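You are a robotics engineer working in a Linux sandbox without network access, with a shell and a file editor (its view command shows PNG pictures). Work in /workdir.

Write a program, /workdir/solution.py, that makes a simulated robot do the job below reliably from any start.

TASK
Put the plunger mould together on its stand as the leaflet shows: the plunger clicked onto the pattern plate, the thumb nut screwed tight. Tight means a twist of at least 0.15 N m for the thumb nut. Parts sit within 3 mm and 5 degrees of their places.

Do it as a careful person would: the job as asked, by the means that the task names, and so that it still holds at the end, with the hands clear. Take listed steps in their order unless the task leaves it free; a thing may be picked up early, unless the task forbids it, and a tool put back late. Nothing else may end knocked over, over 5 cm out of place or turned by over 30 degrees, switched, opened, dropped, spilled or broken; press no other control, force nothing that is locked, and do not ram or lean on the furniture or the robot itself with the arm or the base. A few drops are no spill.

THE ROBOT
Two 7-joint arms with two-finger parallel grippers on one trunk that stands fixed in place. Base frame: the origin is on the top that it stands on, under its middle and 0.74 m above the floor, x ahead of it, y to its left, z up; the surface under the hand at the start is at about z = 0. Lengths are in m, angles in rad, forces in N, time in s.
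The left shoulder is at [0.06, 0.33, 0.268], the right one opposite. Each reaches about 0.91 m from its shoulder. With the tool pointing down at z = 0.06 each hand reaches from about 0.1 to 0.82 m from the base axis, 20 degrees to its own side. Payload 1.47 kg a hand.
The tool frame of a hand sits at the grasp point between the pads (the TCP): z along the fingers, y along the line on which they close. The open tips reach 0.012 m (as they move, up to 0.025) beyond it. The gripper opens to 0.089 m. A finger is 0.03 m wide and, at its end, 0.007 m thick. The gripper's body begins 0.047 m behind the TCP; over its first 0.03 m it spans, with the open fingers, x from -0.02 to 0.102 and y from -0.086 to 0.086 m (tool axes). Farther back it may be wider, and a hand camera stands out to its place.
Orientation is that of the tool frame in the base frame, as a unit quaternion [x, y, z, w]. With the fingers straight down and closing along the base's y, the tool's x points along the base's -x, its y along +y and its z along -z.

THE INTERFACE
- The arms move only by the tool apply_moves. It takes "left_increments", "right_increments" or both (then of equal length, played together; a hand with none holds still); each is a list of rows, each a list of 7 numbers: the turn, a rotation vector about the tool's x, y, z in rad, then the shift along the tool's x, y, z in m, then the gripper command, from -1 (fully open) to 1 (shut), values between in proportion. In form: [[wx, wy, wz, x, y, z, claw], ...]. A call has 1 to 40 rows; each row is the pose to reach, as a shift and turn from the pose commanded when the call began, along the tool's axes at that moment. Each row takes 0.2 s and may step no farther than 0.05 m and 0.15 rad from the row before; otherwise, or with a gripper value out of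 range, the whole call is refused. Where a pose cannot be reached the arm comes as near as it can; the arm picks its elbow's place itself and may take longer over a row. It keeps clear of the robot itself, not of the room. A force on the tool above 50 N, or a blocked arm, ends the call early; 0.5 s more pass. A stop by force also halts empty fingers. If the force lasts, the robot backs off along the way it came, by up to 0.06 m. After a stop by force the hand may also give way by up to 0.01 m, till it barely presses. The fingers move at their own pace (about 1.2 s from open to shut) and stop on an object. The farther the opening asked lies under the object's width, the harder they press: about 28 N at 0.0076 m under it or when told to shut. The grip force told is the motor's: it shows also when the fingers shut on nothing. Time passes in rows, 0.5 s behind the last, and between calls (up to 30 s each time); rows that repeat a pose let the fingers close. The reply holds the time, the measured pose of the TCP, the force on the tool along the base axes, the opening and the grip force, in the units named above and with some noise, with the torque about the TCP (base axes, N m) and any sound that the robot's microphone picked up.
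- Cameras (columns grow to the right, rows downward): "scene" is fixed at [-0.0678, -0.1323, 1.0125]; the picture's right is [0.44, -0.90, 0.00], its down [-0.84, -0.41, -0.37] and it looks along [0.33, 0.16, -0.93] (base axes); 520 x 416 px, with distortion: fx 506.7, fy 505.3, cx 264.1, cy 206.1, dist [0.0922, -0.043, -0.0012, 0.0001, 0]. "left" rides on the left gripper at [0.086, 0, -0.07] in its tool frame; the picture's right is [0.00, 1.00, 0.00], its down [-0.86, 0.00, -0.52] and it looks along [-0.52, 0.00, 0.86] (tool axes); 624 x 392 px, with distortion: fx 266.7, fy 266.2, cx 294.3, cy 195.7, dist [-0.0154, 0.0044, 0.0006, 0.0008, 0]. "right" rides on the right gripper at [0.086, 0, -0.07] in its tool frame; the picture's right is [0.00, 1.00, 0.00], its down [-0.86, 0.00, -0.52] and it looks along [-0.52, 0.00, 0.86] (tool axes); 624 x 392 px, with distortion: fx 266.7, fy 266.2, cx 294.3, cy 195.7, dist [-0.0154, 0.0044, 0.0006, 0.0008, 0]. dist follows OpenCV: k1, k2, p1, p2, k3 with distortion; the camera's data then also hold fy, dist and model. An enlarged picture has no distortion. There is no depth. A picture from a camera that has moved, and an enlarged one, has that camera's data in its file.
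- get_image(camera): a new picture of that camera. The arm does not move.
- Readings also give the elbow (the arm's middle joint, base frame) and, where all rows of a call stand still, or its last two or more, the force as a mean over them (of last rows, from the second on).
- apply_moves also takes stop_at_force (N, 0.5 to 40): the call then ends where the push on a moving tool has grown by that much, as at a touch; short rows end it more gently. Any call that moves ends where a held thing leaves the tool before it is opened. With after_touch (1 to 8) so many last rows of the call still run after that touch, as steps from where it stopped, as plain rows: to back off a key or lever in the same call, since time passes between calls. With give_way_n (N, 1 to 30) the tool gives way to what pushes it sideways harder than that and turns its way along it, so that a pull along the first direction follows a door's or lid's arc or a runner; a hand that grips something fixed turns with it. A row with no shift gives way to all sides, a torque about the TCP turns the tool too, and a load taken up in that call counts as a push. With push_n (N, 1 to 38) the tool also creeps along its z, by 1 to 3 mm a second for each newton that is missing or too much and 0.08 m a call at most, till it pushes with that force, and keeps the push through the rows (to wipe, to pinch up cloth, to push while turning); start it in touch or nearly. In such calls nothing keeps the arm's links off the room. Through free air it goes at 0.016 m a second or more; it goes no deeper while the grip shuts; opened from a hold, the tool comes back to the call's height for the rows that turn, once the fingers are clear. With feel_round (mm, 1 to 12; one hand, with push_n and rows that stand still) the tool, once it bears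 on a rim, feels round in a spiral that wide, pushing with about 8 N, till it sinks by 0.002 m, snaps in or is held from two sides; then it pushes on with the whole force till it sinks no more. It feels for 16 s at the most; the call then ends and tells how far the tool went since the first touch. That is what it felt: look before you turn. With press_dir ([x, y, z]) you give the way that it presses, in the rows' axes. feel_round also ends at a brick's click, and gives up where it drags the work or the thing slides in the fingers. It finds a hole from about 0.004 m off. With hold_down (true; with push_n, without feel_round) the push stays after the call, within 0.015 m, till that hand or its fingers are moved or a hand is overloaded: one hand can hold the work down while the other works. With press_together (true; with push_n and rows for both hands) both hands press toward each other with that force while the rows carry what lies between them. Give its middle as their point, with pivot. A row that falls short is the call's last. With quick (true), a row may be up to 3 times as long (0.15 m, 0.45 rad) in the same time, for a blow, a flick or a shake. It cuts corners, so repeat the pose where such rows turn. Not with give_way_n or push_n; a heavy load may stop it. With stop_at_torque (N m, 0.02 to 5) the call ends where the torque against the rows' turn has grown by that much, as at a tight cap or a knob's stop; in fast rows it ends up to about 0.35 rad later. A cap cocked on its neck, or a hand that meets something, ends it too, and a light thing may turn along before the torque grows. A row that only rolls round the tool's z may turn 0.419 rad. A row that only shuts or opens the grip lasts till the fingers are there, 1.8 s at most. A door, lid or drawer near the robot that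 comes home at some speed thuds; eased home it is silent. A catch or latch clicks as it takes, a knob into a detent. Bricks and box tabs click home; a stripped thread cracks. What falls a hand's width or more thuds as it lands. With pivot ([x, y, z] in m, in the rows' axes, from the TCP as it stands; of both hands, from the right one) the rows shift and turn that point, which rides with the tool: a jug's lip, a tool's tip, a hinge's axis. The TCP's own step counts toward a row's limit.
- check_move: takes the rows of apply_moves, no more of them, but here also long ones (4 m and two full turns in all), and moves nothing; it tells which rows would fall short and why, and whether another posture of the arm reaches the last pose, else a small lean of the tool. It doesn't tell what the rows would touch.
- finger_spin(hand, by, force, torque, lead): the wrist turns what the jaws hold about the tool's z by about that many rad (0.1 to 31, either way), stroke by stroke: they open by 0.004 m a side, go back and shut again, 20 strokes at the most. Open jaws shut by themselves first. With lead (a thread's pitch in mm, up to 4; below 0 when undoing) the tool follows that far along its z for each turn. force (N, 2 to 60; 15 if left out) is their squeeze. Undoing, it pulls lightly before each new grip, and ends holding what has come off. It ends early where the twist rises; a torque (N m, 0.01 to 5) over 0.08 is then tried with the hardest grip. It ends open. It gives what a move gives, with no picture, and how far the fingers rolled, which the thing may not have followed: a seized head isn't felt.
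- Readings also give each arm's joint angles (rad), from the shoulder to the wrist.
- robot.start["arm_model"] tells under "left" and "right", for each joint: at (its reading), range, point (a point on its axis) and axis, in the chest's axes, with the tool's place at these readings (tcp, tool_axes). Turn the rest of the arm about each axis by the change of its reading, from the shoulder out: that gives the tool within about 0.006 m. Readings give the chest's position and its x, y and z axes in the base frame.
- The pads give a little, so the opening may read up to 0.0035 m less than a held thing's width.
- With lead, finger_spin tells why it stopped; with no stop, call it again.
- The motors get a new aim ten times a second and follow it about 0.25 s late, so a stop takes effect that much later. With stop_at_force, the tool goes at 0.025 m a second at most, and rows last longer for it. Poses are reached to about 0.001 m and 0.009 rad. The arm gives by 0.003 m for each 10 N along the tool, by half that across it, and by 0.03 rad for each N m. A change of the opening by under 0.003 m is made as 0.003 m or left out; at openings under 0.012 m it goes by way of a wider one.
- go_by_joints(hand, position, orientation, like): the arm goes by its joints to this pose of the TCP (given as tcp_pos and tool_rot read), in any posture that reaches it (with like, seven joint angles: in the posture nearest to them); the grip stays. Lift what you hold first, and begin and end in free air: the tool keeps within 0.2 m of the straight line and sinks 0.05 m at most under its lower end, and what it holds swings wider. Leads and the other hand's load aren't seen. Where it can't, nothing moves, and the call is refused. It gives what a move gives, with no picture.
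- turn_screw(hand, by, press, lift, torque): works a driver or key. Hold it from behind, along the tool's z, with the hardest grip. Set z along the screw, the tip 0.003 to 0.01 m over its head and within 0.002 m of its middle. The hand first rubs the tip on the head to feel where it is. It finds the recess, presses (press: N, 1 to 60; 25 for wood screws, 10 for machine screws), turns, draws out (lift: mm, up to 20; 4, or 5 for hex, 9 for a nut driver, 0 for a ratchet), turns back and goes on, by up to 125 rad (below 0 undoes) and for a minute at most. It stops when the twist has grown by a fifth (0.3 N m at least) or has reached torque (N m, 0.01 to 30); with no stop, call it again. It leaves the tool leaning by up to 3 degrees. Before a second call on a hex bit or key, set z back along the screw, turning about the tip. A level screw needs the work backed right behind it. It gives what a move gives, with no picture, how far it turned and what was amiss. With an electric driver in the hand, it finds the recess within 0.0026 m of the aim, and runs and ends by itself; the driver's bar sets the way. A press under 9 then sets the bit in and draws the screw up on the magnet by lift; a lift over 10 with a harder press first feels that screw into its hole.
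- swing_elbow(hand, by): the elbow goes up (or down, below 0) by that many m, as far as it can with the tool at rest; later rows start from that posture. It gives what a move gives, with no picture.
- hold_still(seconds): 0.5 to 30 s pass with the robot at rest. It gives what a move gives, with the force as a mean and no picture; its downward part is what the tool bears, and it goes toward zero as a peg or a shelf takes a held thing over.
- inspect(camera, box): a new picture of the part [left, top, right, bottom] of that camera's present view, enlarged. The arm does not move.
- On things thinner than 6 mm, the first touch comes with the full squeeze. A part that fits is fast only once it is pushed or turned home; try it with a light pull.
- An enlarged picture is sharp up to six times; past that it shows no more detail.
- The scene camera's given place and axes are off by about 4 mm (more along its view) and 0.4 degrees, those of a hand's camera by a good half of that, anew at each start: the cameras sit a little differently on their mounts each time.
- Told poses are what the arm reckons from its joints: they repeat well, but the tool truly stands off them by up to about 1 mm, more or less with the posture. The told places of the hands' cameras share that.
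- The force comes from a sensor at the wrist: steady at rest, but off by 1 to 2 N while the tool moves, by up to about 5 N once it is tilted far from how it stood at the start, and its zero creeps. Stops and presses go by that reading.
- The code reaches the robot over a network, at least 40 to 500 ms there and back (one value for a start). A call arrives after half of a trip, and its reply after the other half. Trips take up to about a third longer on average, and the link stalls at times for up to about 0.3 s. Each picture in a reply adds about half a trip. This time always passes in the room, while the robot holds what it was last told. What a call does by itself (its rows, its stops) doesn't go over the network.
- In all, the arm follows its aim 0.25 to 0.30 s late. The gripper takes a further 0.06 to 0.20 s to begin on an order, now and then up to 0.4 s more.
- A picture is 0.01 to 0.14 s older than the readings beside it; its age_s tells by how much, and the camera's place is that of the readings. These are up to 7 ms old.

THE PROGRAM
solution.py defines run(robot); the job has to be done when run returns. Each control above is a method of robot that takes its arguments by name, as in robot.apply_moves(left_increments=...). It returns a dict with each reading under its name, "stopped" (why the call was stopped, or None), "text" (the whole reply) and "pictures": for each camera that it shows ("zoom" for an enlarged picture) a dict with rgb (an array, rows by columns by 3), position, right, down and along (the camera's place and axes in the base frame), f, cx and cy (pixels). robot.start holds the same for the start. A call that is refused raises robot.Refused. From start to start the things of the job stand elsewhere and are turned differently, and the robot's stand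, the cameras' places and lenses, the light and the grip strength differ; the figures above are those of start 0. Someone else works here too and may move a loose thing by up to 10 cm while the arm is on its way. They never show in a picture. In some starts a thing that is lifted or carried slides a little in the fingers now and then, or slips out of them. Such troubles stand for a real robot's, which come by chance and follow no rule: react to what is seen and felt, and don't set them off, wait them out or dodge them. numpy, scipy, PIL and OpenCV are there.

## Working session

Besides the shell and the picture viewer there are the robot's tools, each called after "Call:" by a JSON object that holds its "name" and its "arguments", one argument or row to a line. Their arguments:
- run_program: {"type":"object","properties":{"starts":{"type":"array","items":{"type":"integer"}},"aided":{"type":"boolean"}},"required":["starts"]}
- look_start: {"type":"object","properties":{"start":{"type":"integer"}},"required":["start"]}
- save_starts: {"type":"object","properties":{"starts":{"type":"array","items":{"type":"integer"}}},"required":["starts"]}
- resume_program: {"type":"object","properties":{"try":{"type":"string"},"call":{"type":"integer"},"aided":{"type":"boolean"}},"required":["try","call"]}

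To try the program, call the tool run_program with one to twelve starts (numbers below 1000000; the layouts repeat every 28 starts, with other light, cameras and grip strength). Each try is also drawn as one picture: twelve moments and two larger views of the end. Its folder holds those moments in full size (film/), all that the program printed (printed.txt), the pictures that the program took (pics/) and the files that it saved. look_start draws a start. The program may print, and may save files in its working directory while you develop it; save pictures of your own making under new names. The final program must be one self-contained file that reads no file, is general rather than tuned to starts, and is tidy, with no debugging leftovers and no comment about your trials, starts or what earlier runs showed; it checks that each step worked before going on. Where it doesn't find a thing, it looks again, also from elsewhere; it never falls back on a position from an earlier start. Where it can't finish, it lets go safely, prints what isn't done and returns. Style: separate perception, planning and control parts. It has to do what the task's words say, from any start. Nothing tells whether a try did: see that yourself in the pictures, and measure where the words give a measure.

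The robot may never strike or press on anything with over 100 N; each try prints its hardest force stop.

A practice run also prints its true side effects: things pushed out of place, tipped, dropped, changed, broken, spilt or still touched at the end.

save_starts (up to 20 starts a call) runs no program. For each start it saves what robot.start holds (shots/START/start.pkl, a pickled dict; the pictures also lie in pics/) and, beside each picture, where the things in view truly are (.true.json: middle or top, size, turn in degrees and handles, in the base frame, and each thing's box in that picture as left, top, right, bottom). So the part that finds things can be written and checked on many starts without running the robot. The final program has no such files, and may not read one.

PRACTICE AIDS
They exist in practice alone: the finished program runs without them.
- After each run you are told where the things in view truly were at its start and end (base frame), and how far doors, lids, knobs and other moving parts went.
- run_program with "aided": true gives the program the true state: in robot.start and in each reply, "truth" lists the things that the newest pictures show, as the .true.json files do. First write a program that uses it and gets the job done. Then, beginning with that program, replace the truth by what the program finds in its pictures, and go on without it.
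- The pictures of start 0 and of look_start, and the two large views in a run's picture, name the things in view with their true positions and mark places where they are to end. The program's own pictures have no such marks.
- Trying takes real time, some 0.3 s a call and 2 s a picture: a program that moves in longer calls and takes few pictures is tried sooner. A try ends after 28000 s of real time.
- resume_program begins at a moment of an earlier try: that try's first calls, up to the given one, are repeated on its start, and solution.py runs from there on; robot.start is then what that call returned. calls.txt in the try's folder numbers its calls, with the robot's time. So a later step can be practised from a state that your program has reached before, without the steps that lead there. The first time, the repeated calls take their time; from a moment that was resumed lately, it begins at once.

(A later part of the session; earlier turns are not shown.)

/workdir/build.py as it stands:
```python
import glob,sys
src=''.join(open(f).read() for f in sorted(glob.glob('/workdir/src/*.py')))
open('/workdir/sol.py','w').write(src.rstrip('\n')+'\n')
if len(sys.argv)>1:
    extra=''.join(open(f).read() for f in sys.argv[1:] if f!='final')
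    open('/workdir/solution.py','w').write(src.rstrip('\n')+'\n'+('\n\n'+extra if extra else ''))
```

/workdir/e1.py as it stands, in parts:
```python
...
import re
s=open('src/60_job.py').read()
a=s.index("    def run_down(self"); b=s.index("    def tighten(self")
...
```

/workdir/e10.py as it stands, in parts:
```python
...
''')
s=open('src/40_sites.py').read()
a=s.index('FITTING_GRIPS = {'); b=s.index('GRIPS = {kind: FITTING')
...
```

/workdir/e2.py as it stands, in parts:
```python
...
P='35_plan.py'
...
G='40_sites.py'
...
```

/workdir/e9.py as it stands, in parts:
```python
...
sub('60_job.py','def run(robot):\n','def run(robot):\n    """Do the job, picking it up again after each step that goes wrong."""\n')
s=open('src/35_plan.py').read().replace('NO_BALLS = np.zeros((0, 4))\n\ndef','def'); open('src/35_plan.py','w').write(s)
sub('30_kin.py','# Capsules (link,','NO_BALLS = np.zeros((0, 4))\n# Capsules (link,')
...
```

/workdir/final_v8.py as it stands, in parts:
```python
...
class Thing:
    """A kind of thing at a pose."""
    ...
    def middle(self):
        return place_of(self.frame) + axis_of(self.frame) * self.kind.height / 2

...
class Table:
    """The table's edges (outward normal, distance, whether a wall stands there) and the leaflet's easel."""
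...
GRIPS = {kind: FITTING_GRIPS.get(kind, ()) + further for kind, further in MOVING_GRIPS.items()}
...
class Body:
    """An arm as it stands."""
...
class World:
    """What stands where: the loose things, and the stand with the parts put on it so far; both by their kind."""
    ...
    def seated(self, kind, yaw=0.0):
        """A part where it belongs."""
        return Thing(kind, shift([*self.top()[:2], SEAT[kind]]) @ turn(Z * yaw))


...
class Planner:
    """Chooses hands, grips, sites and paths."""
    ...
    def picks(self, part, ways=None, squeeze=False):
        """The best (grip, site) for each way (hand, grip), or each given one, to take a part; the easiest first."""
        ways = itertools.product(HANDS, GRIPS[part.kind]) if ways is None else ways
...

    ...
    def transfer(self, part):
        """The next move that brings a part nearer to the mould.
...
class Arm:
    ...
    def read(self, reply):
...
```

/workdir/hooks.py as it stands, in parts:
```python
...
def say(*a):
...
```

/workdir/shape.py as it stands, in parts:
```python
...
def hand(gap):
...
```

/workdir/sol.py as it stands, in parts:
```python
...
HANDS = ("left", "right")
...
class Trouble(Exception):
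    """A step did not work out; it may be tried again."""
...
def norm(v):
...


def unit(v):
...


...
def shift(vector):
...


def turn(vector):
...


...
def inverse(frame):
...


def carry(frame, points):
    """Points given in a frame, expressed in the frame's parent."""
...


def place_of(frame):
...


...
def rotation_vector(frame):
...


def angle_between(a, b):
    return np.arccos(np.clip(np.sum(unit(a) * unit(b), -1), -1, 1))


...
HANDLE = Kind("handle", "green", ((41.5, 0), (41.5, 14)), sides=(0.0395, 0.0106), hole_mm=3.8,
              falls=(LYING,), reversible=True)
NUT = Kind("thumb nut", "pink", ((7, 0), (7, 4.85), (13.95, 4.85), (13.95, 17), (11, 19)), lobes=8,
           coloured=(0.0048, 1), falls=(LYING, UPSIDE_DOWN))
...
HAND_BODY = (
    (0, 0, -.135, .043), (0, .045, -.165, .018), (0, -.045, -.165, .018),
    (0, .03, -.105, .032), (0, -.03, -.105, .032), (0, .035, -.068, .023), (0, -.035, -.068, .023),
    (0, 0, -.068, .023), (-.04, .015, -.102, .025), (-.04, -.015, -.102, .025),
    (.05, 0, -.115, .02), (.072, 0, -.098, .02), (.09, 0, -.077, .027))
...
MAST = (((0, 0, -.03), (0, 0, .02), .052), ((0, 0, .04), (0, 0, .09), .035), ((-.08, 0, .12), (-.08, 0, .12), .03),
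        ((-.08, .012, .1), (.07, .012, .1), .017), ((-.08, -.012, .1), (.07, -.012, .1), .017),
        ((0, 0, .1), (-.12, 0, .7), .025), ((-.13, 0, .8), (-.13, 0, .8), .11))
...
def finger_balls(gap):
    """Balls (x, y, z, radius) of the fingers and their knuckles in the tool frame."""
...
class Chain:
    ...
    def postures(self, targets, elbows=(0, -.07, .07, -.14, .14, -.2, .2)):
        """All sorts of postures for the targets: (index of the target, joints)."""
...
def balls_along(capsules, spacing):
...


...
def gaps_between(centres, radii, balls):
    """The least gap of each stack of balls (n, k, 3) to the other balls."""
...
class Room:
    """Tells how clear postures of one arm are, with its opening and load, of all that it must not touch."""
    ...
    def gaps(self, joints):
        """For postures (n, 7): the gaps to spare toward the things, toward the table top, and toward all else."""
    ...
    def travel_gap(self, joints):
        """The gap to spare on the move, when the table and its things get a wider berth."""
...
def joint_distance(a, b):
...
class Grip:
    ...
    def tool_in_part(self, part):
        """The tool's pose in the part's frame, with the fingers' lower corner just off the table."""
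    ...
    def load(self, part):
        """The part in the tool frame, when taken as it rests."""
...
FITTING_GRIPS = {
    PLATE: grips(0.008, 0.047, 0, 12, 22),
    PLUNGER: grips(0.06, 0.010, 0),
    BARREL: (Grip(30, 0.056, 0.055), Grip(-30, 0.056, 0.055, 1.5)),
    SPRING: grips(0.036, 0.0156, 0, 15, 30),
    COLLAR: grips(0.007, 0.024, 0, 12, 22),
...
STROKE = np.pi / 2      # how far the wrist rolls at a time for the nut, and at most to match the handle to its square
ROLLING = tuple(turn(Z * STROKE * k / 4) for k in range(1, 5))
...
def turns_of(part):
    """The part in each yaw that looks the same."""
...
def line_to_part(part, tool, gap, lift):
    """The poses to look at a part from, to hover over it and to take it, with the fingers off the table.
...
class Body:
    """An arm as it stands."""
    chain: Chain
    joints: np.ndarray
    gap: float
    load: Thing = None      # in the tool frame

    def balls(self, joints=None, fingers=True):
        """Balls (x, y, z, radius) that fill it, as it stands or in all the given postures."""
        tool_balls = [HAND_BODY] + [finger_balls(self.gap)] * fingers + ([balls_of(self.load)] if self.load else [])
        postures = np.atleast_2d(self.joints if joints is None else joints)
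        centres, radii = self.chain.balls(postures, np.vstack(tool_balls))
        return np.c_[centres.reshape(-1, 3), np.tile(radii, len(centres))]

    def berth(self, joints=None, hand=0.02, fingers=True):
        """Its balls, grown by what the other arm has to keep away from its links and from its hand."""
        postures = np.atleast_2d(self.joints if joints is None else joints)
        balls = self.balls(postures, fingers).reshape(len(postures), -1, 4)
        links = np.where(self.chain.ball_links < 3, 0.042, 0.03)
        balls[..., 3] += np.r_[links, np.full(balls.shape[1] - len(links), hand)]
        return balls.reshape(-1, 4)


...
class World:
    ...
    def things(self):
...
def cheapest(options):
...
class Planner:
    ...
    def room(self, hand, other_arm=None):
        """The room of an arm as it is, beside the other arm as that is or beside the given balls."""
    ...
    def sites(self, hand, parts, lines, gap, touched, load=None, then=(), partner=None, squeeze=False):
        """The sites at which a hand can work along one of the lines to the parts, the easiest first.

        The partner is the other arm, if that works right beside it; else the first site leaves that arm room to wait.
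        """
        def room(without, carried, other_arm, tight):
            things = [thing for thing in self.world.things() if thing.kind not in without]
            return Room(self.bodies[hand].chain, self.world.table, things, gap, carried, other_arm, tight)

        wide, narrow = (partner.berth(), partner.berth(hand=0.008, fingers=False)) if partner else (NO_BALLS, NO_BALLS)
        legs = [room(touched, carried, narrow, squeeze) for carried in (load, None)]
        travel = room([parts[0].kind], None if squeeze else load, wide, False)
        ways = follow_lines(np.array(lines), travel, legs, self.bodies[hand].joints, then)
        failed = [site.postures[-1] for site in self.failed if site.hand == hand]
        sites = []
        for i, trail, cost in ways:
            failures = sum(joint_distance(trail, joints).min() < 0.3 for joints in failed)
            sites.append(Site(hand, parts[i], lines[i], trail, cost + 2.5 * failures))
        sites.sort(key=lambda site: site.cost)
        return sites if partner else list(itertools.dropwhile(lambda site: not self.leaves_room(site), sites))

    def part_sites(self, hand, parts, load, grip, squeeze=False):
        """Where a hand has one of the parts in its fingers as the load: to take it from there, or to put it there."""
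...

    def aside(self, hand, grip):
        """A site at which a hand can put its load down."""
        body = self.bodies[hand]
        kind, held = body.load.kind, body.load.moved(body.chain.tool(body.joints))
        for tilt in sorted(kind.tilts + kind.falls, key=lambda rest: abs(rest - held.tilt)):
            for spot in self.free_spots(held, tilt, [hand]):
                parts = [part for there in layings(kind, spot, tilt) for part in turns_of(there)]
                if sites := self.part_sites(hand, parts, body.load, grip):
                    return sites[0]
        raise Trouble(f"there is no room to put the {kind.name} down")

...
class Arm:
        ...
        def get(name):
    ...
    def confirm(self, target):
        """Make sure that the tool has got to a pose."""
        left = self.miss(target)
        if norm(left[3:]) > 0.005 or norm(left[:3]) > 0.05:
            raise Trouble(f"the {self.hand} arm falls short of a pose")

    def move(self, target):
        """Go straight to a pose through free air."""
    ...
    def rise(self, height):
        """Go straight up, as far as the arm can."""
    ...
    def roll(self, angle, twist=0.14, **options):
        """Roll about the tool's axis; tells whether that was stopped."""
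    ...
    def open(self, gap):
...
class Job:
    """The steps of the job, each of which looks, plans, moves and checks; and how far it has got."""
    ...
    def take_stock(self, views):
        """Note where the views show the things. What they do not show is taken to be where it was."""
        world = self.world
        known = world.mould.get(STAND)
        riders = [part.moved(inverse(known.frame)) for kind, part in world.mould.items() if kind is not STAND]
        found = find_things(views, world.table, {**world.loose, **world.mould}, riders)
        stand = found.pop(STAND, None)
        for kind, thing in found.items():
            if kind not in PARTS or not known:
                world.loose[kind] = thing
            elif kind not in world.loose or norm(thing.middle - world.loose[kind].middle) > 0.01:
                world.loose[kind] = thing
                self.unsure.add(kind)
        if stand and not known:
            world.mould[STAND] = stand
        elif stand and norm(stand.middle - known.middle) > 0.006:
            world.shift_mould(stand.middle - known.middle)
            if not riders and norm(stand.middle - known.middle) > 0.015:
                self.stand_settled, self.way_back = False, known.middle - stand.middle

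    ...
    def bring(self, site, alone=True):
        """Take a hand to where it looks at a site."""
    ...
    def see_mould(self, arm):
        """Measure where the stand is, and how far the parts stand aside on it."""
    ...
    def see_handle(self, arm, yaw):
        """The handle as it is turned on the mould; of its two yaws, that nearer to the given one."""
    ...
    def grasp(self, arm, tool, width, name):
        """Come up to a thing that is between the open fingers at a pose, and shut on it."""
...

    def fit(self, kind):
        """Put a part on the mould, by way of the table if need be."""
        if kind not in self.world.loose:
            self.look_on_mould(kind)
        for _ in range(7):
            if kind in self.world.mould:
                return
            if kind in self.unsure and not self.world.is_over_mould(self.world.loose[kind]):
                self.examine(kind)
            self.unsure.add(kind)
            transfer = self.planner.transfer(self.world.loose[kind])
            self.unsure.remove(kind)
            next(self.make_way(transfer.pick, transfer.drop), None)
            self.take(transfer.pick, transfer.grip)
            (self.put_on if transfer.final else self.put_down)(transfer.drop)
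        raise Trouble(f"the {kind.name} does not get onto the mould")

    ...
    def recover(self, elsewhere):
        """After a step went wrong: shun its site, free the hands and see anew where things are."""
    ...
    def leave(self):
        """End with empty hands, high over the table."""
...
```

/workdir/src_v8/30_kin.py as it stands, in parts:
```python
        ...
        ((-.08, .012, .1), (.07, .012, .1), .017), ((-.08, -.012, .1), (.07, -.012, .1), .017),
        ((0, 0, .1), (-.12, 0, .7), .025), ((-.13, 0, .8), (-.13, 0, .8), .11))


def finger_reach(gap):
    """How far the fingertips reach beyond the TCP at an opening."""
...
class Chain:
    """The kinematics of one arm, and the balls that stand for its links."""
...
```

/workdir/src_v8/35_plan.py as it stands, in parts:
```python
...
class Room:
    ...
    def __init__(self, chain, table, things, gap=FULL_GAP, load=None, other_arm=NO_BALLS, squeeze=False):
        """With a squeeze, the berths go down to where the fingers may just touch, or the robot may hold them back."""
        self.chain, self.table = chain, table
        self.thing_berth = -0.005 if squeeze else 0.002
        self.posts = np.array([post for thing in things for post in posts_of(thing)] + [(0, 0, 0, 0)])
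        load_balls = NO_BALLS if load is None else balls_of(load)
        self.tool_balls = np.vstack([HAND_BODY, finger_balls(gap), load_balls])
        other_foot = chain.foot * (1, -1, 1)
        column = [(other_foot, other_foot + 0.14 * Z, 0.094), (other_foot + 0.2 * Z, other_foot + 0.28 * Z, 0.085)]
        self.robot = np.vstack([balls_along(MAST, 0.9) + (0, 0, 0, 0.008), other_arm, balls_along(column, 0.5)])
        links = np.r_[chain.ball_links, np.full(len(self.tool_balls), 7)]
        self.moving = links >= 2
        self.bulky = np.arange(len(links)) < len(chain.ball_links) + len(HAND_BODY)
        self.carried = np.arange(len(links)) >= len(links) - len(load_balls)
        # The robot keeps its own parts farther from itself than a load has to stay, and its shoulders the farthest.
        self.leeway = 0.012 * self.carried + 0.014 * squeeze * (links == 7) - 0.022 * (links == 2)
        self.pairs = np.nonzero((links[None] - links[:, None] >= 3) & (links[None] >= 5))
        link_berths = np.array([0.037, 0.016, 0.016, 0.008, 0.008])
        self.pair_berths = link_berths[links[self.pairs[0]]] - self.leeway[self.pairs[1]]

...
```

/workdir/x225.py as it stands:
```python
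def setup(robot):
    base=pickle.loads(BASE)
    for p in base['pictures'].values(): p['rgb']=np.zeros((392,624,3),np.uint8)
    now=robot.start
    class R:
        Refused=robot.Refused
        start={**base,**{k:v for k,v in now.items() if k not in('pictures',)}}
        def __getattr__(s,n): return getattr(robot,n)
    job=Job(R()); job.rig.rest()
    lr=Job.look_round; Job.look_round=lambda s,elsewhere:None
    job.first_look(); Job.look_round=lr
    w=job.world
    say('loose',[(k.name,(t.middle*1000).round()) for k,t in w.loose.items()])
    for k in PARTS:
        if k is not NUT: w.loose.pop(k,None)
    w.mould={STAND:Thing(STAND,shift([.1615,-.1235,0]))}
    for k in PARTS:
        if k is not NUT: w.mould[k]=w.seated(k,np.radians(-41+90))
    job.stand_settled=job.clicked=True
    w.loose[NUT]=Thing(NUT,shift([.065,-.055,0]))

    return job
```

```bash
cd /workdir; cat > t_225b.py <<'E'
import pickle,numpy as np,re
from sol import *
from scipy.optimize import least_squares
out=[o for o in pickle.load(open('runs/062_start225/checks.pkl','rb')) if o['hand']=='left']
stops=[];oks=[]
for o in out:
    m=re.search(r"row (\d): the arm would meet the robot's body; short by ([\d.]+) m and 0.0 rad",o['txt'])
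    if m:
        line={'2':(shift(Z*.12)@o['hover'],o['hover']),'3':(o['hover'],o['bottom'])}[m[1]]
        if m[1]=='3': stops.append((shift(unit(place_of(line[0])-place_of(line[1]))*float(m[2]))@line[1],o['gap']))
    elif 'every row' in o['txt']: oks.append((o['bottom'],o['gap']))
def cyl(c,R,h): 
    a,b=np.hypot(c[:,0],c[:,1])-R,c[:,2]-h
    return np.hypot(np.maximum(a,0),np.maximum(b,0))+np.minimum(np.maximum(a,b),0)
def box(c,R,h):
    q=np.c_[np.abs(c[:,:2])-R,c[:,2]-h]; return norm(np.maximum(q,0))+np.minimum(q.max(1),0)
for name,f in(('cyl',cyl),('box',box)):
    def gap(p,T,g):
        b=finger_balls(g); return (f(carry(T,b[:,:3]),p[0],p[1])-b[:,3]).min()-p[2]
    r=least_squares(lambda p:[gap(p,*s) for s in stops]+[3*min(gap(p,*s),0) for s in oks],[.05,.02,.01],x_scale=.01)
    print(name,r.x*1e3,'rms',np.sqrt(np.mean(r.fun**2))*1e3,'oks',[round(gap(r.x,*s)*1e3,1) for s in oks])
old=balls_along(MAST,0.9)+(0,0,0,0.008)
def g0(T,g,B):
    b=np.vstack([HAND_BODY,finger_balls(g)]); return gaps_between(carry(T,b[:,:3])[None],b[:,3],B)[0]*1e3
print('old stops',np.round(sorted(g0(*s,old) for s in stops))); print('oks',[round(g0(*s,old)) for s in oks])
print(old.round(3))
for T,g in stops[::3]:
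    b=finger_balls(g); c=carry(T,b[:,:3]); i=np.argmin(cyl(c,.05,.02)-b[:,3]); print((c[i]*1e3).round(),b[i,3],round(np.hypot(*c[i,:2])*1e3))
E
python t_225b.py
```

```text
cyl [30.86574136 39.40759288 28.58235269] rms 1.7680416231426308 oks [np.float64(-0.5), np.float64(6.4), np.float64(-0.1)]
box [120.50002652 113.26176084 -70.84168688] rms 3.0329208224449977 oks [np.float64(-3.0), np.float64(1.5), np.float64(2.7)]
old stops [-27. -23. -15. -15. -15. -14. -14. -13. -13. -11.  -5.   1.   2.   2.
   2.   2.   2.   2.   2.   3.   3.   3.   4.   4.   4.   4.   4.   4.
   5.   5.   5.   5.   5.   6.   6.   6.   6.   8.]
oks [-1, 5, -8]
[[ 0.     0.    -0.03   0.06 ]
 [ 0.     0.    -0.005  0.06 ]
 [ 0.     0.     0.02   0.06 ]
 [ 0.     0.     0.04   0.043]
 [ 0.     0.     0.065  0.043]
 [ 0.     0.     0.09   0.043]
 [-0.08   0.     0.12   0.038]
 [-0.08   0.012  0.1    0.025]
 [-0.065  0.012  0.1    0.025]
 [-0.05   0.012  0.1    0.025]
 [-0.035  0.012  0.1    0.025]
 [-0.02   0.012  0.1    0.025]
 [-0.005  0.012  0.1    0.025]
 [ 0.01   0.012  0.1    0.025]
 [ 0.025  0.012  0.1    0.025]
 [ 0.04   0.012  0.1    0.025]
 [ 0.055  0.012  0.1    0.025]
 [ 0.07   0.012  0.1    0.025]
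 [-0.08  -0.012  0.1    0.025]
 [-0.065 -0.012  0.1    0.025]
 [-0.05  -0.012  0.1    0.025]
 [-0.035 -0.012  0.1    0.025]
 [-0.02  -0.012  0.1    0.025]
 [-0.005 -0.012  0.1    0.025]
 [ 0.01  -0.012  0.1    0.025]
 [ 0.025 -0.012  0.1    0.025]
 [ 0.04  -0.012  0.1    0.025]
 [ 0.055 -0.012  0.1    0.025]
 [ 0.07  -0.012  0.1    0.025]
 [ 0.     0.     0.1    0.033]
 [-0.004  0.     0.121  0.033]
 [-0.009  0.     0.143  0.033]
 [-0.013  0.     0.164  0.033]
 [-0.017  0.     0.186  0.033]
 [-0.021  0.     0.207  0.033]
 [-0.026  0.     0.229  0.033]
 [-0.03   0.     0.25   0.033]
 [-0.034  0.     0.271  0.033]
 [-0.039  0.     0.293  0.033]
 [-0.043  0.     0.314  0.033]
 [-0.047  0.     0.336  0.033]
 [-0.051  0.     0.357  0.033]
 [-0.056  0.     0.379  0.033]
 [-0.06   0.     0.4    0.033]
 [-0.064  0.     0.421  0.033]
 [-0.069  0.     0.443  0.033]
 [-0.073  0.     0.464  0.033]
 [-0.077  0.     0.486  0.033]
 [-0.081  0.     0.507  0.033]
 [-0.086  0.     0.529  0.033]
 [-0.09   0.     0.55   0.033]
 [-0.094  0.     0.571  0.033]
 [-0.099  0.     0.593  0.033]
 [-0.103  0.     0.614  0.033]
 [-0.107  0.     0.636  0.033]
 [-0.111  0.     0.657  0.033]
 [-0.116  0.     0.679  0.033]
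 [-0.12   0.     0.7    0.033]
 [-0.13   0.     0.8    0.118]]
[ 39. -53.  48.] 0.007 66
[ 38. -60.  43.] 0.007 71
[ 36. -54.  52.] 0.007 65
[ 57. -30.  35.] 0.007 64
[ 36. -55.  52.] 0.007 65
[ 38. -60.  43.] 0.007 71
[ 32. -61.  47.] 0.007 69
[ 61. -30.  43.] 0.007 68
[ 44. -56.  43.] 0.007 71
[ 62. -22.  53.] 0.007 66
[ 62. -22.  53.] 0.007 66
[ 40. -54.  43.] 0.007 67
[ 38. -57.  45.] 0.007 68
```

```bash
cd /workdir; python - <<'E'
import re
p='src/30_kin.py'; t=open(p).read()
t=t.replace("""        ((0, 0, .1), (-.12, 0, .7), .025), ((-.13, 0, .8), (-.13, 0, .8), .11))
""","""        ((0, 0, .1), (-.12, 0, .7), .025), ((-.13, 0, .8), (-.13, 0, .8), .11))
# A ball over the mast's foot, which the robot does not let its fingers into.
MAST_FOOT = (0, 0, .04, .061)
""")
open(p,'w').write(t)
p='src/35_plan.py'; t=open(p).read()
t=t.replace("""        self.robot = np.vstack([balls_along(MAST, 0.9) + (0, 0, 0, 0.008), other_arm, balls_along(column, 0.5)])
""","""        mast = balls_along(MAST, 0.9) + (0, 0, 0, 0.008)
        self.robot = np.vstack([mast, MAST_FOOT, other_arm, balls_along(column, 0.5)])
""")
open(p,'w').write(t)
E
diff -r src src_v8; python build.py; cp final_v8.py sol8.py
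cat > t_225c.py <<'E'
import pickle,numpy as np,sys,time,importlib
def make(S):
    s=pickle.load(open('shots/225/start.pkl','rb')); W=pickle.load(open('runs/062_start225/world.pkl','rb'))
    K={k.name:k for k in list(S.PARTS)+[S.STAND,S.BLOCK,S.TUB]}
    th=lambda l:{K[n]:S.Thing(K[n],f) for n,f in l}
    w=S.World(S.Table(*W['table']),th(W['loose']),th(W['mould']))
    w.mould[S.HANDLE]=w.seated(S.HANDLE,np.radians(float(sys.argv[1])))
    b={h:S.Body(S.Chain(s,h),W['joints'][h],S.FULL_GAP) for h in S.HANDS}
    return w,S.Planner(b,w)
def desc(S,g,site):
    x=site.poses[-1][:3,0]; return f"{site.hand[0]} g{S.GRIPS[S.NUT].index(g)} x{np.degrees(np.arctan2(x[1],x[0])):.0f} c{site.cost+g.cost:.1f}"
if __name__=='__main__':
  for m in('sol8','sol'):
    S=importlib.import_module(m); w,P=make(S); nut=w.loose[S.NUT]
    for sq in(False,True):
        print(m,sq,[desc(S,*p) for p in P.picks(nut,squeeze=sq)])
    for i in range(6):
        t=time.time()
        try: T=P.transfer(nut)
        except S.Trouble as e: print(e); break
        print(' ',desc(S,T.grip,T.pick),T.final,T.drop.part.middle.round(2),round(time.time()-t,1)); P.failed.append(T.pick)
E
python t_225c.py -41; python t_225c.py 49
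```

```text
diff -r src/30_kin.py src_v8/30_kin.py
29,30d28
< # A ball over the mast's foot, which the robot does not let its fingers into.
< MAST_FOOT = (0, 0, .04, .061)
diff -r src/35_plan.py src_v8/35_plan.py
55,56c55
<         mast = balls_along(MAST, 0.9) + (0, 0, 0, 0.008)
<         self.robot = np.vstack([mast, MAST_FOOT, other_arm, balls_along(column, 0.5)])
---
>         self.robot = np.vstack([balls_along(MAST, 0.9) + (0, 0, 0, 0.008), other_arm, balls_along(column, 0.5)])
sol8 False []
sol8 True ['l g1 x-120 c2.9', 'l g3 x-120 c3.4', 'l g2 x60 c4.1', 'l g7 x-120 c4.5', 'l g15 x-120 c4.5', 'l g14 x-120 c4.6', 'l g4 x60 c4.8', 'r g13 x-150 c4.9', 'r g1 x-120 c5.0', 'l g13 x-150 c5.2', 'r g12 x-150 c5.2', 'r g2 x60 c5.4', 'l g10 x-120 c5.5', 'l g12 x-150 c5.5', 'l g8 x60 c6.4', 'r g6 x45 c7.5', 'r g10 x-120 c7.7', 'l g6 x45 c10.4', 'r g15 x-135 c10.6', 'r g7 x-135 c10.7', 'r g8 x45 c10.9']
  l g1 x-120 c2.9 False [0.22 0.   0.01] 8.7
  l g1 x-120 c2.9 False [0.22 0.   0.01] 8.8
  l g1 x-120 c3.0 False [0.22 0.   0.01] 9.1
  l g1 x-120 c3.0 False [0.22 0.   0.01] 8.4
  l g2 x60 c4.1 False [0.22 0.   0.01] 9.6
  l g3 x-120 c3.4 False [0.22 0.   0.01] 9.0
sol False []
sol True ['l g7 x-120 c4.7', 'r g13 x-150 c4.9', 'l g14 x-120 c4.9', 'l g15 x-120 c5.1', 'l g13 x-150 c5.2', 'r g12 x-150 c5.2', 'l g12 x-150 c5.5', 'l g8 x60 c6.4', 'l g10 x-120 c6.4', 'r g10 x-120 c8.6']
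  l g15 x-120 c5.1 False [0.22 0.   0.01] 9.9
  l g15 x-120 c5.1 False [0.22 0.   0.01] 8.9
  l g15 x-120 c5.1 False [0.22 0.   0.01] 9.6
  l g15 x-120 c5.2 False [0.22 0.   0.01] 8.5
  r g12 x-150 c5.2 False [0.22 0.   0.01] 8.9
  l g8 x60 c6.4 False [0.22 0.   0.01] 9.3
sol8 False ['l g10 x-90 c6.3', 'r g10 x-90 c12.0']
sol8 True ['l g1 x-90 c2.3', 'l g3 x-120 c3.4', 'l g2 x60 c4.1', 'l g7 x-120 c4.5', 'l g15 x-120 c4.5', 'l g14 x-120 c4.6', 'l g4 x60 c4.8', 'r g13 x-150 c4.9', 'l g10 x-90 c4.9', 'r g1 x-120 c5.0', 'l g13 x-150 c5.2', 'r g12 x-150 c5.2', 'r g2 x60 c5.4', 'l g12 x-150 c5.5', 'l g8 x60 c6.4', 'r g6 x45 c7.5', 'r g10 x-120 c7.7', 'l g6 x45 c10.4', 'r g15 x-135 c10.6', 'r g7 x-135 c10.7', 'r g8 x45 c10.9']
  l g10 x-90 c6.3 False [0.22 0.02 0.01] 5.3
  l g10 x-90 c6.4 False [0.22 0.02 0.01] 5.2
  l g10 x-90 c6.4 False [0.22 0.02 0.01] 5.2
  l g10 x-90 c6.5 False [0.22 0.02 0.01] 5.1
  l g10 x-90 c8.8 False [0.22 0.02 0.01] 5.4
  l g10 x-90 c8.9 False [0.22 0.02 0.01] 5.5
sol False ['l g10 x-90 c6.3', 'r g10 x-90 c12.0']
sol True ['l g1 x-90 c2.3', 'l g7 x-120 c4.7', 'r g13 x-150 c4.9', 'l g14 x-120 c4.9', 'l g10 x-90 c4.9', 'l g15 x-120 c5.1', 'l g13 x-150 c5.2', 'r g12 x-150 c5.2', 'r g1 x-105 c5.3', 'l g12 x-150 c5.5', 'l g8 x60 c6.4', 'r g10 x-120 c8.6']
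  l g10 x-90 c6.3 False [0.22 0.02 0.01] 5.3
  l g10 x-90 c6.4 False [0.22 0.02 0.01] 4.4
  l g10 x-90 c6.4 False [0.22 0.02 0.01] 4.1
  l g10 x-90 c6.5 False [0.22 0.02 0.01] 4.6
  l g10 x-90 c8.8 False [0.22 0.02 0.01] 4.9
  l g10 x-90 c8.9 False [0.22 0.02 0.01] 5.1
```

```bash
cd /workdir; python - <<'E'
def sub(p,a,b):
    t=open(p).read(); assert t.count(a)==1,(p,a,t.count(a)); open(p,'w').write(t.replace(a,b))
sub('src/30_kin.py','MAST_FOOT = (0, 0, .04, .061)','MAST_FOOT = (0, 0, .04, .064)')
sub('src/00_head.py','''def angle_between(a, b):''','''def is_about(a, b):
    """Whether two poses are about the same."""
    return norm(place_of(a) - place_of(b)) < 0.012 and norm(rotation_vector(inverse(a) @ b)) < 0.1


def angle_between(a, b):''')
sub('src/40_sites.py','''    load: Thing = None      # in the tool frame
''','''    load: Thing = None      # in the tool frame
    unreached: tuple = ()   # poses of the tool that it has fallen short of
''')
sub('src/40_sites.py','''            failures = sum(joint_distance(trail, joints).min() < 0.3 for joints in failed)
''','''            failures = sum(joint_distance(trail, joints).min() < 0.3 for joints in failed)
            failures += 2 * sum(is_about(tool, target) for target in self.bodies[hand].unreached for tool in lines[i])
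''')
sub('src/50_arm.py','''            raise Trouble(f"the {self.hand} arm falls short of a pose")''','''            self.body.unreached += (target,)
            raise Trouble(f"the {self.hand} arm falls short of a pose")''')
sub('src/40_sites.py','''    def aside(self, hand, grip):''','''    def handle_turning(self, part):
        """The site at which a hand turns the handle on the mould by a stroke, if that frees a part; or None."""
        handle, grip = self.world.mould.get(HANDLE), FITTING_GRIPS[HANDLE][0]
        if not handle or norm((part.middle - handle.middle)[:2]) > 0.2 or self.picks(part):
            return None
        turned = {**self.world.mould, HANDLE: self.world.seated(HANDLE, handle.yaw - STROKE)}
        if not Planner(self.bodies, replace(self.world, mould=turned)).picks(part):
            return None
        handles = turns_of(handle)
        lines = [line_to_part(one, one.frame @ grip.tool_in_part(one), grip.width, 0.04) for one in handles]
        return cheapest(site for hand in HANDS
                        for site in self.sites(hand, handles, lines, grip.opening, self.world.mould, then=ROLLING))

    def aside(self, hand, grip):''')
sub('src/60_job.py','''    def fit(self, kind):''','''    def turn_handle(self, site):
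        """Turn the handle on the mould by a stroke; the plunger goes along."""
        arm, grip = self.arms[site.hand], FITTING_GRIPS[HANDLE][0]
        arm.open(grip.opening)
        self.bring(site)
        self.see_mould(arm)
        handle = self.see_handle(arm, site.part.yaw)
        _, hover, bottom = handle.frame @ inverse(site.part.frame) @ site.poses
        arm.move(hover)
        self.grasp(arm, bottom, grip.width, HANDLE.name)
        arm.roll(STROKE)
        self.world.mould[HANDLE] = self.world.seated(HANDLE, handle.yaw - STROKE)
        arm.open(grip.opening)
        arm.rise(hover[2, 3] - bottom[2, 3])

    def fit(self, kind):''')
sub('src/60_job.py','''            self.unsure.add(kind)
            transfer = self.planner''','''            if site := self.planner.handle_turning(self.world.loose[kind]):
                self.turn_handle(site)
            self.unsure.add(kind)
            transfer = self.planner''')
E
python build.py; cat > t_225d.py <<'E'
from t_225c import *
import sol as S
w,P=make(S); nut=w.loose[S.NUT]
t=time.time(); site=P.handle_turning(nut); print('turn',site and (site.hand,site.cost),time.time()-t)
if site: w.mould[S.HANDLE]=w.seated(S.HANDLE,w.mould[S.HANDLE].yaw-S.STROKE)
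for sq in(False,True): print(sq,[desc(S,*p) for p in P.picks(nut,squeeze=sq)])
for i in range(3):
    T=P.transfer(nut); print(' ',desc(S,T.grip,T.pick),T.final,T.drop.part.middle.round(2)); P.failed.append(T.pick); P.bodies[T.pick.hand].unreached+=(T.pick.poses[-1],)
E
python t_225d.py -41
```

```text
turn None 5.736825466156006
False []
True ['r g13 x-150 c4.9', 'l g7 x-120 c5.0', 'l g13 x-150 c5.2', 'r g12 x-150 c5.2', 'l g14 x-120 c5.3', 'l g12 x-150 c5.5', 'l g8 x60 c6.6']
  r g12 x-150 c5.2 False [0.22 0.   0.01]
  l g12 x-150 c5.5 False [0.22 0.   0.01]
  l g7 x-120 c5.0 False [0.22 0.   0.01]
```

```bash
cd /workdir; cat > t_225e.py <<'E'
from t_225c import *
import sol as S
w,P=make(S); nut=w.loose[S.NUT]
S.MAST_FOOT=(0,0,.04,float(sys.argv[2]))
for yaw in (19,49,79):
    w.mould[S.HANDLE]=w.seated(S.HANDLE,np.radians(yaw))
    for sq in (False,True):
        r=[]
        for gi in(1,10,15,7):
            g=S.GRIPS[S.NUT][gi]
            r+=sorted({desc(S,g,s).split(' c')[0] for s in P.part_sites('left',S.turns_of(nut),g.load(nut),g,sq)})
        print(sys.argv[2],yaw,sq,r)
# gaps along the x-75 line
g=S.GRIPS[S.NUT][10]; w.mould[S.HANDLE]=w.seated(S.HANDLE,np.radians(49))
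for part in S.turns_of(nut):
    line=S.line_to_part(part,part.frame@S.inverse(g.load(nut).frame),g.width,.04); x=line[-1][:3,0]; h=round(np.degrees(np.arctan2(x[1],x[0])))
    if h in(-75,-90):
        ch=P.bodies['left'].chain; room=S.Room(ch,w.table,[t for t in w.things() if t.kind is not S.NUT],g.opening)
        for T in line:
            i,q=ch.postures(T[None]); G=room.gaps(q); print(h,(G[:,G[2].argmax()]*1e3).round(1),(room.travel_gap(q).max()*1e3).round(1))
E
(python t_225e.py -41 .061 > o1.txt & python t_225e.py -41 .064 > o2.txt; wait); cat o1.txt o2.txt
```

```text
.061 19 False []
.061 19 True ['l g1 x-105', 'l g10 x-105', 'l g10 x-120', 'l g15 x-120', 'l g7 x-120']
.061 49 False ['l g10 x-90']
.061 49 True ['l g1 x-105', 'l g1 x-90', 'l g10 x-105', 'l g10 x-120', 'l g10 x-90', 'l g15 x-120', 'l g7 x-120']
.061 79 False ['l g10 x-75', 'l g10 x-90']
.061 79 True ['l g1 x-105', 'l g1 x-75', 'l g1 x-90', 'l g10 x-105', 'l g10 x-120', 'l g10 x-75', 'l g10 x-90', 'l g15 x-120', 'l g7 x-120']
-90 [23.4 63.9 13. ] 11.4
-90 [17.7 43.8  5.7] 5.7
-90 [20.2  3.8  1.6] -21.2
-75 [ 8.7 63.9 16.6] -3.3
-75 [ 8.5 43.8 10.7] -3.5
-75 [7.4 3.8 4.8] -21.2
.064 19 False []
.064 19 True ['l g1 x-105', 'l g10 x-105', 'l g7 x-120']
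.064 49 False []
.064 49 True ['l g1 x-105', 'l g1 x-90', 'l g10 x-105', 'l g10 x-90', 'l g7 x-120']
.064 79 False ['l g10 x-75']
.064 79 True ['l g1 x-105', 'l g1 x-75', 'l g1 x-90', 'l g10 x-105', 'l g10 x-75', 'l g10 x-90', 'l g7 x-120']
-90 [23.4 63.9 10. ] 10.0
-90 [17.7 43.8  2.7] 2.7
-90 [20.2  3.8 -0.4] -21.2
-75 [ 8.7 63.9 14.8] -3.3
-75 [ 8.5 43.8  7.7] -3.5
-75 [7.4 3.8 4.8] -21.2
```

```bash
cd /workdir; python - <<'E'
def sub(p,a,b):
    t=open(p).read(); assert t.count(a)==1,(p,a,t.count(a)); open(p,'w').write(t.replace(a,b))
t=open('src/40_sites.py').read()
a=t.index('    def handle_turning'); b=t.index('    def aside(self')
t=t[:a]+'''    def handle_turning(self, part):
        """The (site, roll) by which a hand turns the handle on the mould, if that frees a hemmed-in part; or None."""
        handle, grip = self.world.mould.get(HANDLE), FITTING_GRIPS[HANDLE][0]
        if not handle or any(self.picks(part, [way]) for way in itertools.product(HANDS, GRIPS[part.kind])):
            return None
        handles, options = turns_of(handle), []
        lines = [line_to_part(one, one.frame @ grip.tool_in_part(one), grip.width, 0.04) for one in handles]
        for roll in np.radians([30, -30, 60, -60, 90]):
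            turned = {**self.world.mould, HANDLE: self.world.seated(HANDLE, handle.yaw - roll)}
            rolling = [turn(Z * roll * k / 4) for k in range(1, 5)]
            for _, pick in Planner(self.bodies, replace(self.world, mould=turned)).picks(part)[:1]:
                options += [(pick.cost + site.cost, site, roll) for hand in HANDS for site in
                            self.sites(hand, handles, lines, grip.opening, self.world.mould, then=rolling)[:1]]
        return min(options, key=lambda option: option[0])[1:] if options else None

'''+t[b:]
open('src/40_sites.py','w').write(t)
sub('src/60_job.py','''    def turn_handle(self, site):
        """Turn the handle on the mould by a stroke; the plunger goes along."""''','''    def turn_handle(self, site, roll):
        """Turn the handle on the mould by a roll of the wrist; the plunger goes along."""''')
sub('src/60_job.py','''        arm.roll(STROKE)
        self.world.mould[HANDLE] = self.world.seated(HANDLE, handle.yaw - STROKE)''','''        arm.roll(roll)
        self.world.mould[HANDLE] = self.world.seated(HANDLE, handle.yaw - roll)''')
sub('src/60_job.py','''            if site := self.planner.handle_turning(self.world.loose[kind]):
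                self.turn_handle(site)''','''            if turning := self.planner.handle_turning(self.world.loose[kind]):
                self.turn_handle(*turning)''')
E
python build.py; cat > t_225d.py <<'E'
from t_225c import *
import sol as S
w,P=make(S); nut=w.loose[S.NUT]
t=time.time(); r=P.handle_turning(nut); print('turn',r and (r[0].hand,r[0].cost,np.degrees(r[1])),time.time()-t)
if r: w.mould[S.HANDLE]=w.seated(S.HANDLE,w.mould[S.HANDLE].yaw-r[1])
for sq in(False,): print(sq,[desc(S,*p) for p in P.picks(nut,squeeze=sq)])
T=P.transfer(nut); print(' ',desc(S,T.grip,T.pick),T.final,T.drop.part.middle.round(2))
E
python t_225d.py -41
sed -i 's/np.radians(-41+90)/np.radians(-41)/' x225.py
cat > x225c.py <<'E'
def _run(robot):
    job=setup(robot); job.unsure.add(NUT)
    for attempt in range(6):
        try:
            if attempt: job.recover(elsewhere=attempt % 2 == 0)
            job.fit(NUT); break
        except Trouble as trouble: say(trouble)
    job.leave()
_th=Job.turn_handle
def turn_handle(self,site,roll): say('TURN',site.hand,np.degrees(roll)); _th(self,site,roll)
Job.turn_handle=turn_handle
E
python build.py hooks.py x225_base.py x225.py x225c.py; python -c "import solution"
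```

```text
turn ('left', np.float64(0.5712952782522976), np.float64(59.99999999999999)) 17.55289053916931
False ['l g10 x-75 c6.0', 'r g10 x-75 c11.7']
  l g10 x-75 c6.0 False [0.22 0.02 0.01]
```

Call:
{"name": "resume_program", "arguments": {
  "try": "059_start225",
  "call": 248,
  "aided": false
}}

```text
start 225: the program ran to its end; ended at 620 s after 94 calls; force stops 0; side effects: none; picture: runs/063_start225/film.png
truly, at the start (base frame, m): mould stand middle [0.162, -0.123, 0.026], turned 55.0 degrees; pattern plate middle [0.279, -0.031, 0.01], turned 156.0 degrees; mould barrel middle [0.337, -0.124, 0.037], turned 50.0 degrees; spring collar middle [0.17, -0.236, 0.005], turned 60.0 degrees; cross handle middle [0.238, -0.348, 0.007], turned -108.0 degrees; plunger middle [0.123, 0.141, 0.014], turned 148.0 degrees; thumb nut middle [0.061, -0.137, 0.01], turned -133.0 degrees; leaflet middle [0.564, -0.053, 0.133], turned -96.0 degrees; peg block middle [0.28, -0.26, 0.014], turned -90.0 degrees; sealed corn starch tub middle [0.6, -0.6, 0.064], turned -90.0 degrees
truly, at the end (base frame, m): mould stand middle [0.162, -0.123, 0.026], turned 55.0 degrees; mould barrel middle [0.162, -0.123, 0.051], turned 171.0 degrees; coil spring middle [0.163, -0.123, 0.111], turned 161.0 degrees; spring collar middle [0.162, -0.123, 0.138], turned -59.0 degrees; cross handle middle [0.162, -0.123, 0.151], turned -104.0 degrees; thumb nut middle [0.162, -0.123, 0.173], turned -126.0 degrees; leaflet middle [0.564, -0.053, 0.133], turned -96.0 degrees; peg block middle [0.28, -0.26, 0.014], turned -90.0 degrees
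[19 473] loose [('peg block', array([ 281., -258.,    6.])), ('pattern plate', array([ 58., -46.,  10.])), ('barrel', array([ 585., -578.,   28.])), ('spring', array([ 664., -714.,    8.]))]
[26 490] TURN left 59.99999999999999
refused 0 calls 94 t 619.5 cpu 42
```

```bash
cd /workdir; python build.py final; python -c "import solution"; python -m pyflakes solution.py 2>&1 | head; awk 'length>120{print FILENAME": "FNR}' solution.py; grep -n "pickle\|BASE\|DEV\|[^._a-z]open(" solution.py | head; diff final_v8.py solution.py; cp solution.py final_v9.py
```

```text
python3.13: No module named pyflakes
2021:    def open(self, gap):
91a92,96
> def is_about(a, b):
>     """Whether two poses are about the same."""
>     return norm(place_of(a) - place_of(b)) < 0.012 and norm(rotation_vector(inverse(a) @ b)) < 0.1
> 
> 
890a896,897
> # A ball over the mast's foot, which the robot does not let its fingers into.
> MAST_FOOT = (0, 0, .04, .064)
1059c1066,1067
<         self.robot = np.vstack([balls_along(MAST, 0.9) + (0, 0, 0, 0.008), other_arm, balls_along(column, 0.5)])
---
>         mast = balls_along(MAST, 0.9) + (0, 0, 0, 0.008)
>         self.robot = np.vstack([mast, MAST_FOOT, other_arm, balls_along(column, 0.5)])
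1431a1440
>     unreached: tuple = ()   # poses of the tool that it has fallen short of
1589a1599
>             failures += 2 * sum(is_about(tool, target) for target in self.bodies[hand].unreached for tool in lines[i])
1726a1737,1751
>     def handle_turning(self, part):
>         """The (site, roll) by which a hand turns the handle on the mould, if that frees a hemmed-in part; or None."""
>         handle, grip = self.world.mould.get(HANDLE), FITTING_GRIPS[HANDLE][0]
>         if not handle or any(self.picks(part, [way]) for way in itertools.product(HANDS, GRIPS[part.kind])):
>             return None
>         handles, options = turns_of(handle), []
>         lines = [line_to_part(one, one.frame @ grip.tool_in_part(one), grip.width, 0.04) for one in handles]
>         for roll in np.radians([30, -30, 60, -60, 90]):
>             turned = {**self.world.mould, HANDLE: self.world.seated(HANDLE, handle.yaw - roll)}
>             rolling = [turn(Z * roll * k / 4) for k in range(1, 5)]
>             for _, pick in Planner(self.bodies, replace(self.world, mould=turned)).picks(part)[:1]:
>                 options += [(pick.cost + site.cost, site, roll) for hand in HANDS for site in
>                             self.sites(hand, handles, lines, grip.opening, self.world.mould, then=rolling)[:1]]
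>         return min(options, key=lambda option: option[0])[1:] if options else None
> 
1932a1958
>             self.body.unreached += (target,)
2373a2400,2414
>     def turn_handle(self, site, roll):
>         """Turn the handle on the mould by a roll of the wrist; the plunger goes along."""
>         arm, grip = self.arms[site.hand], FITTING_GRIPS[HANDLE][0]
>         arm.open(grip.opening)
>         self.bring(site)
>         self.see_mould(arm)
>         handle = self.see_handle(arm, site.part.yaw)
>         _, hover, bottom = handle.frame @ inverse(site.part.frame) @ site.poses
>         arm.move(hover)
>         self.grasp(arm, bottom, grip.width, HANDLE.name)
>         arm.roll(roll)
>         self.world.mould[HANDLE] = self.world.seated(HANDLE, handle.yaw - roll)
>         arm.open(grip.opening)
>         arm.rise(hover[2, 3] - bottom[2, 3])
> 
2382a2424,2425
>             if turning := self.planner.handle_turning(self.world.loose[kind]):
>                 self.turn_handle(*turning)
```

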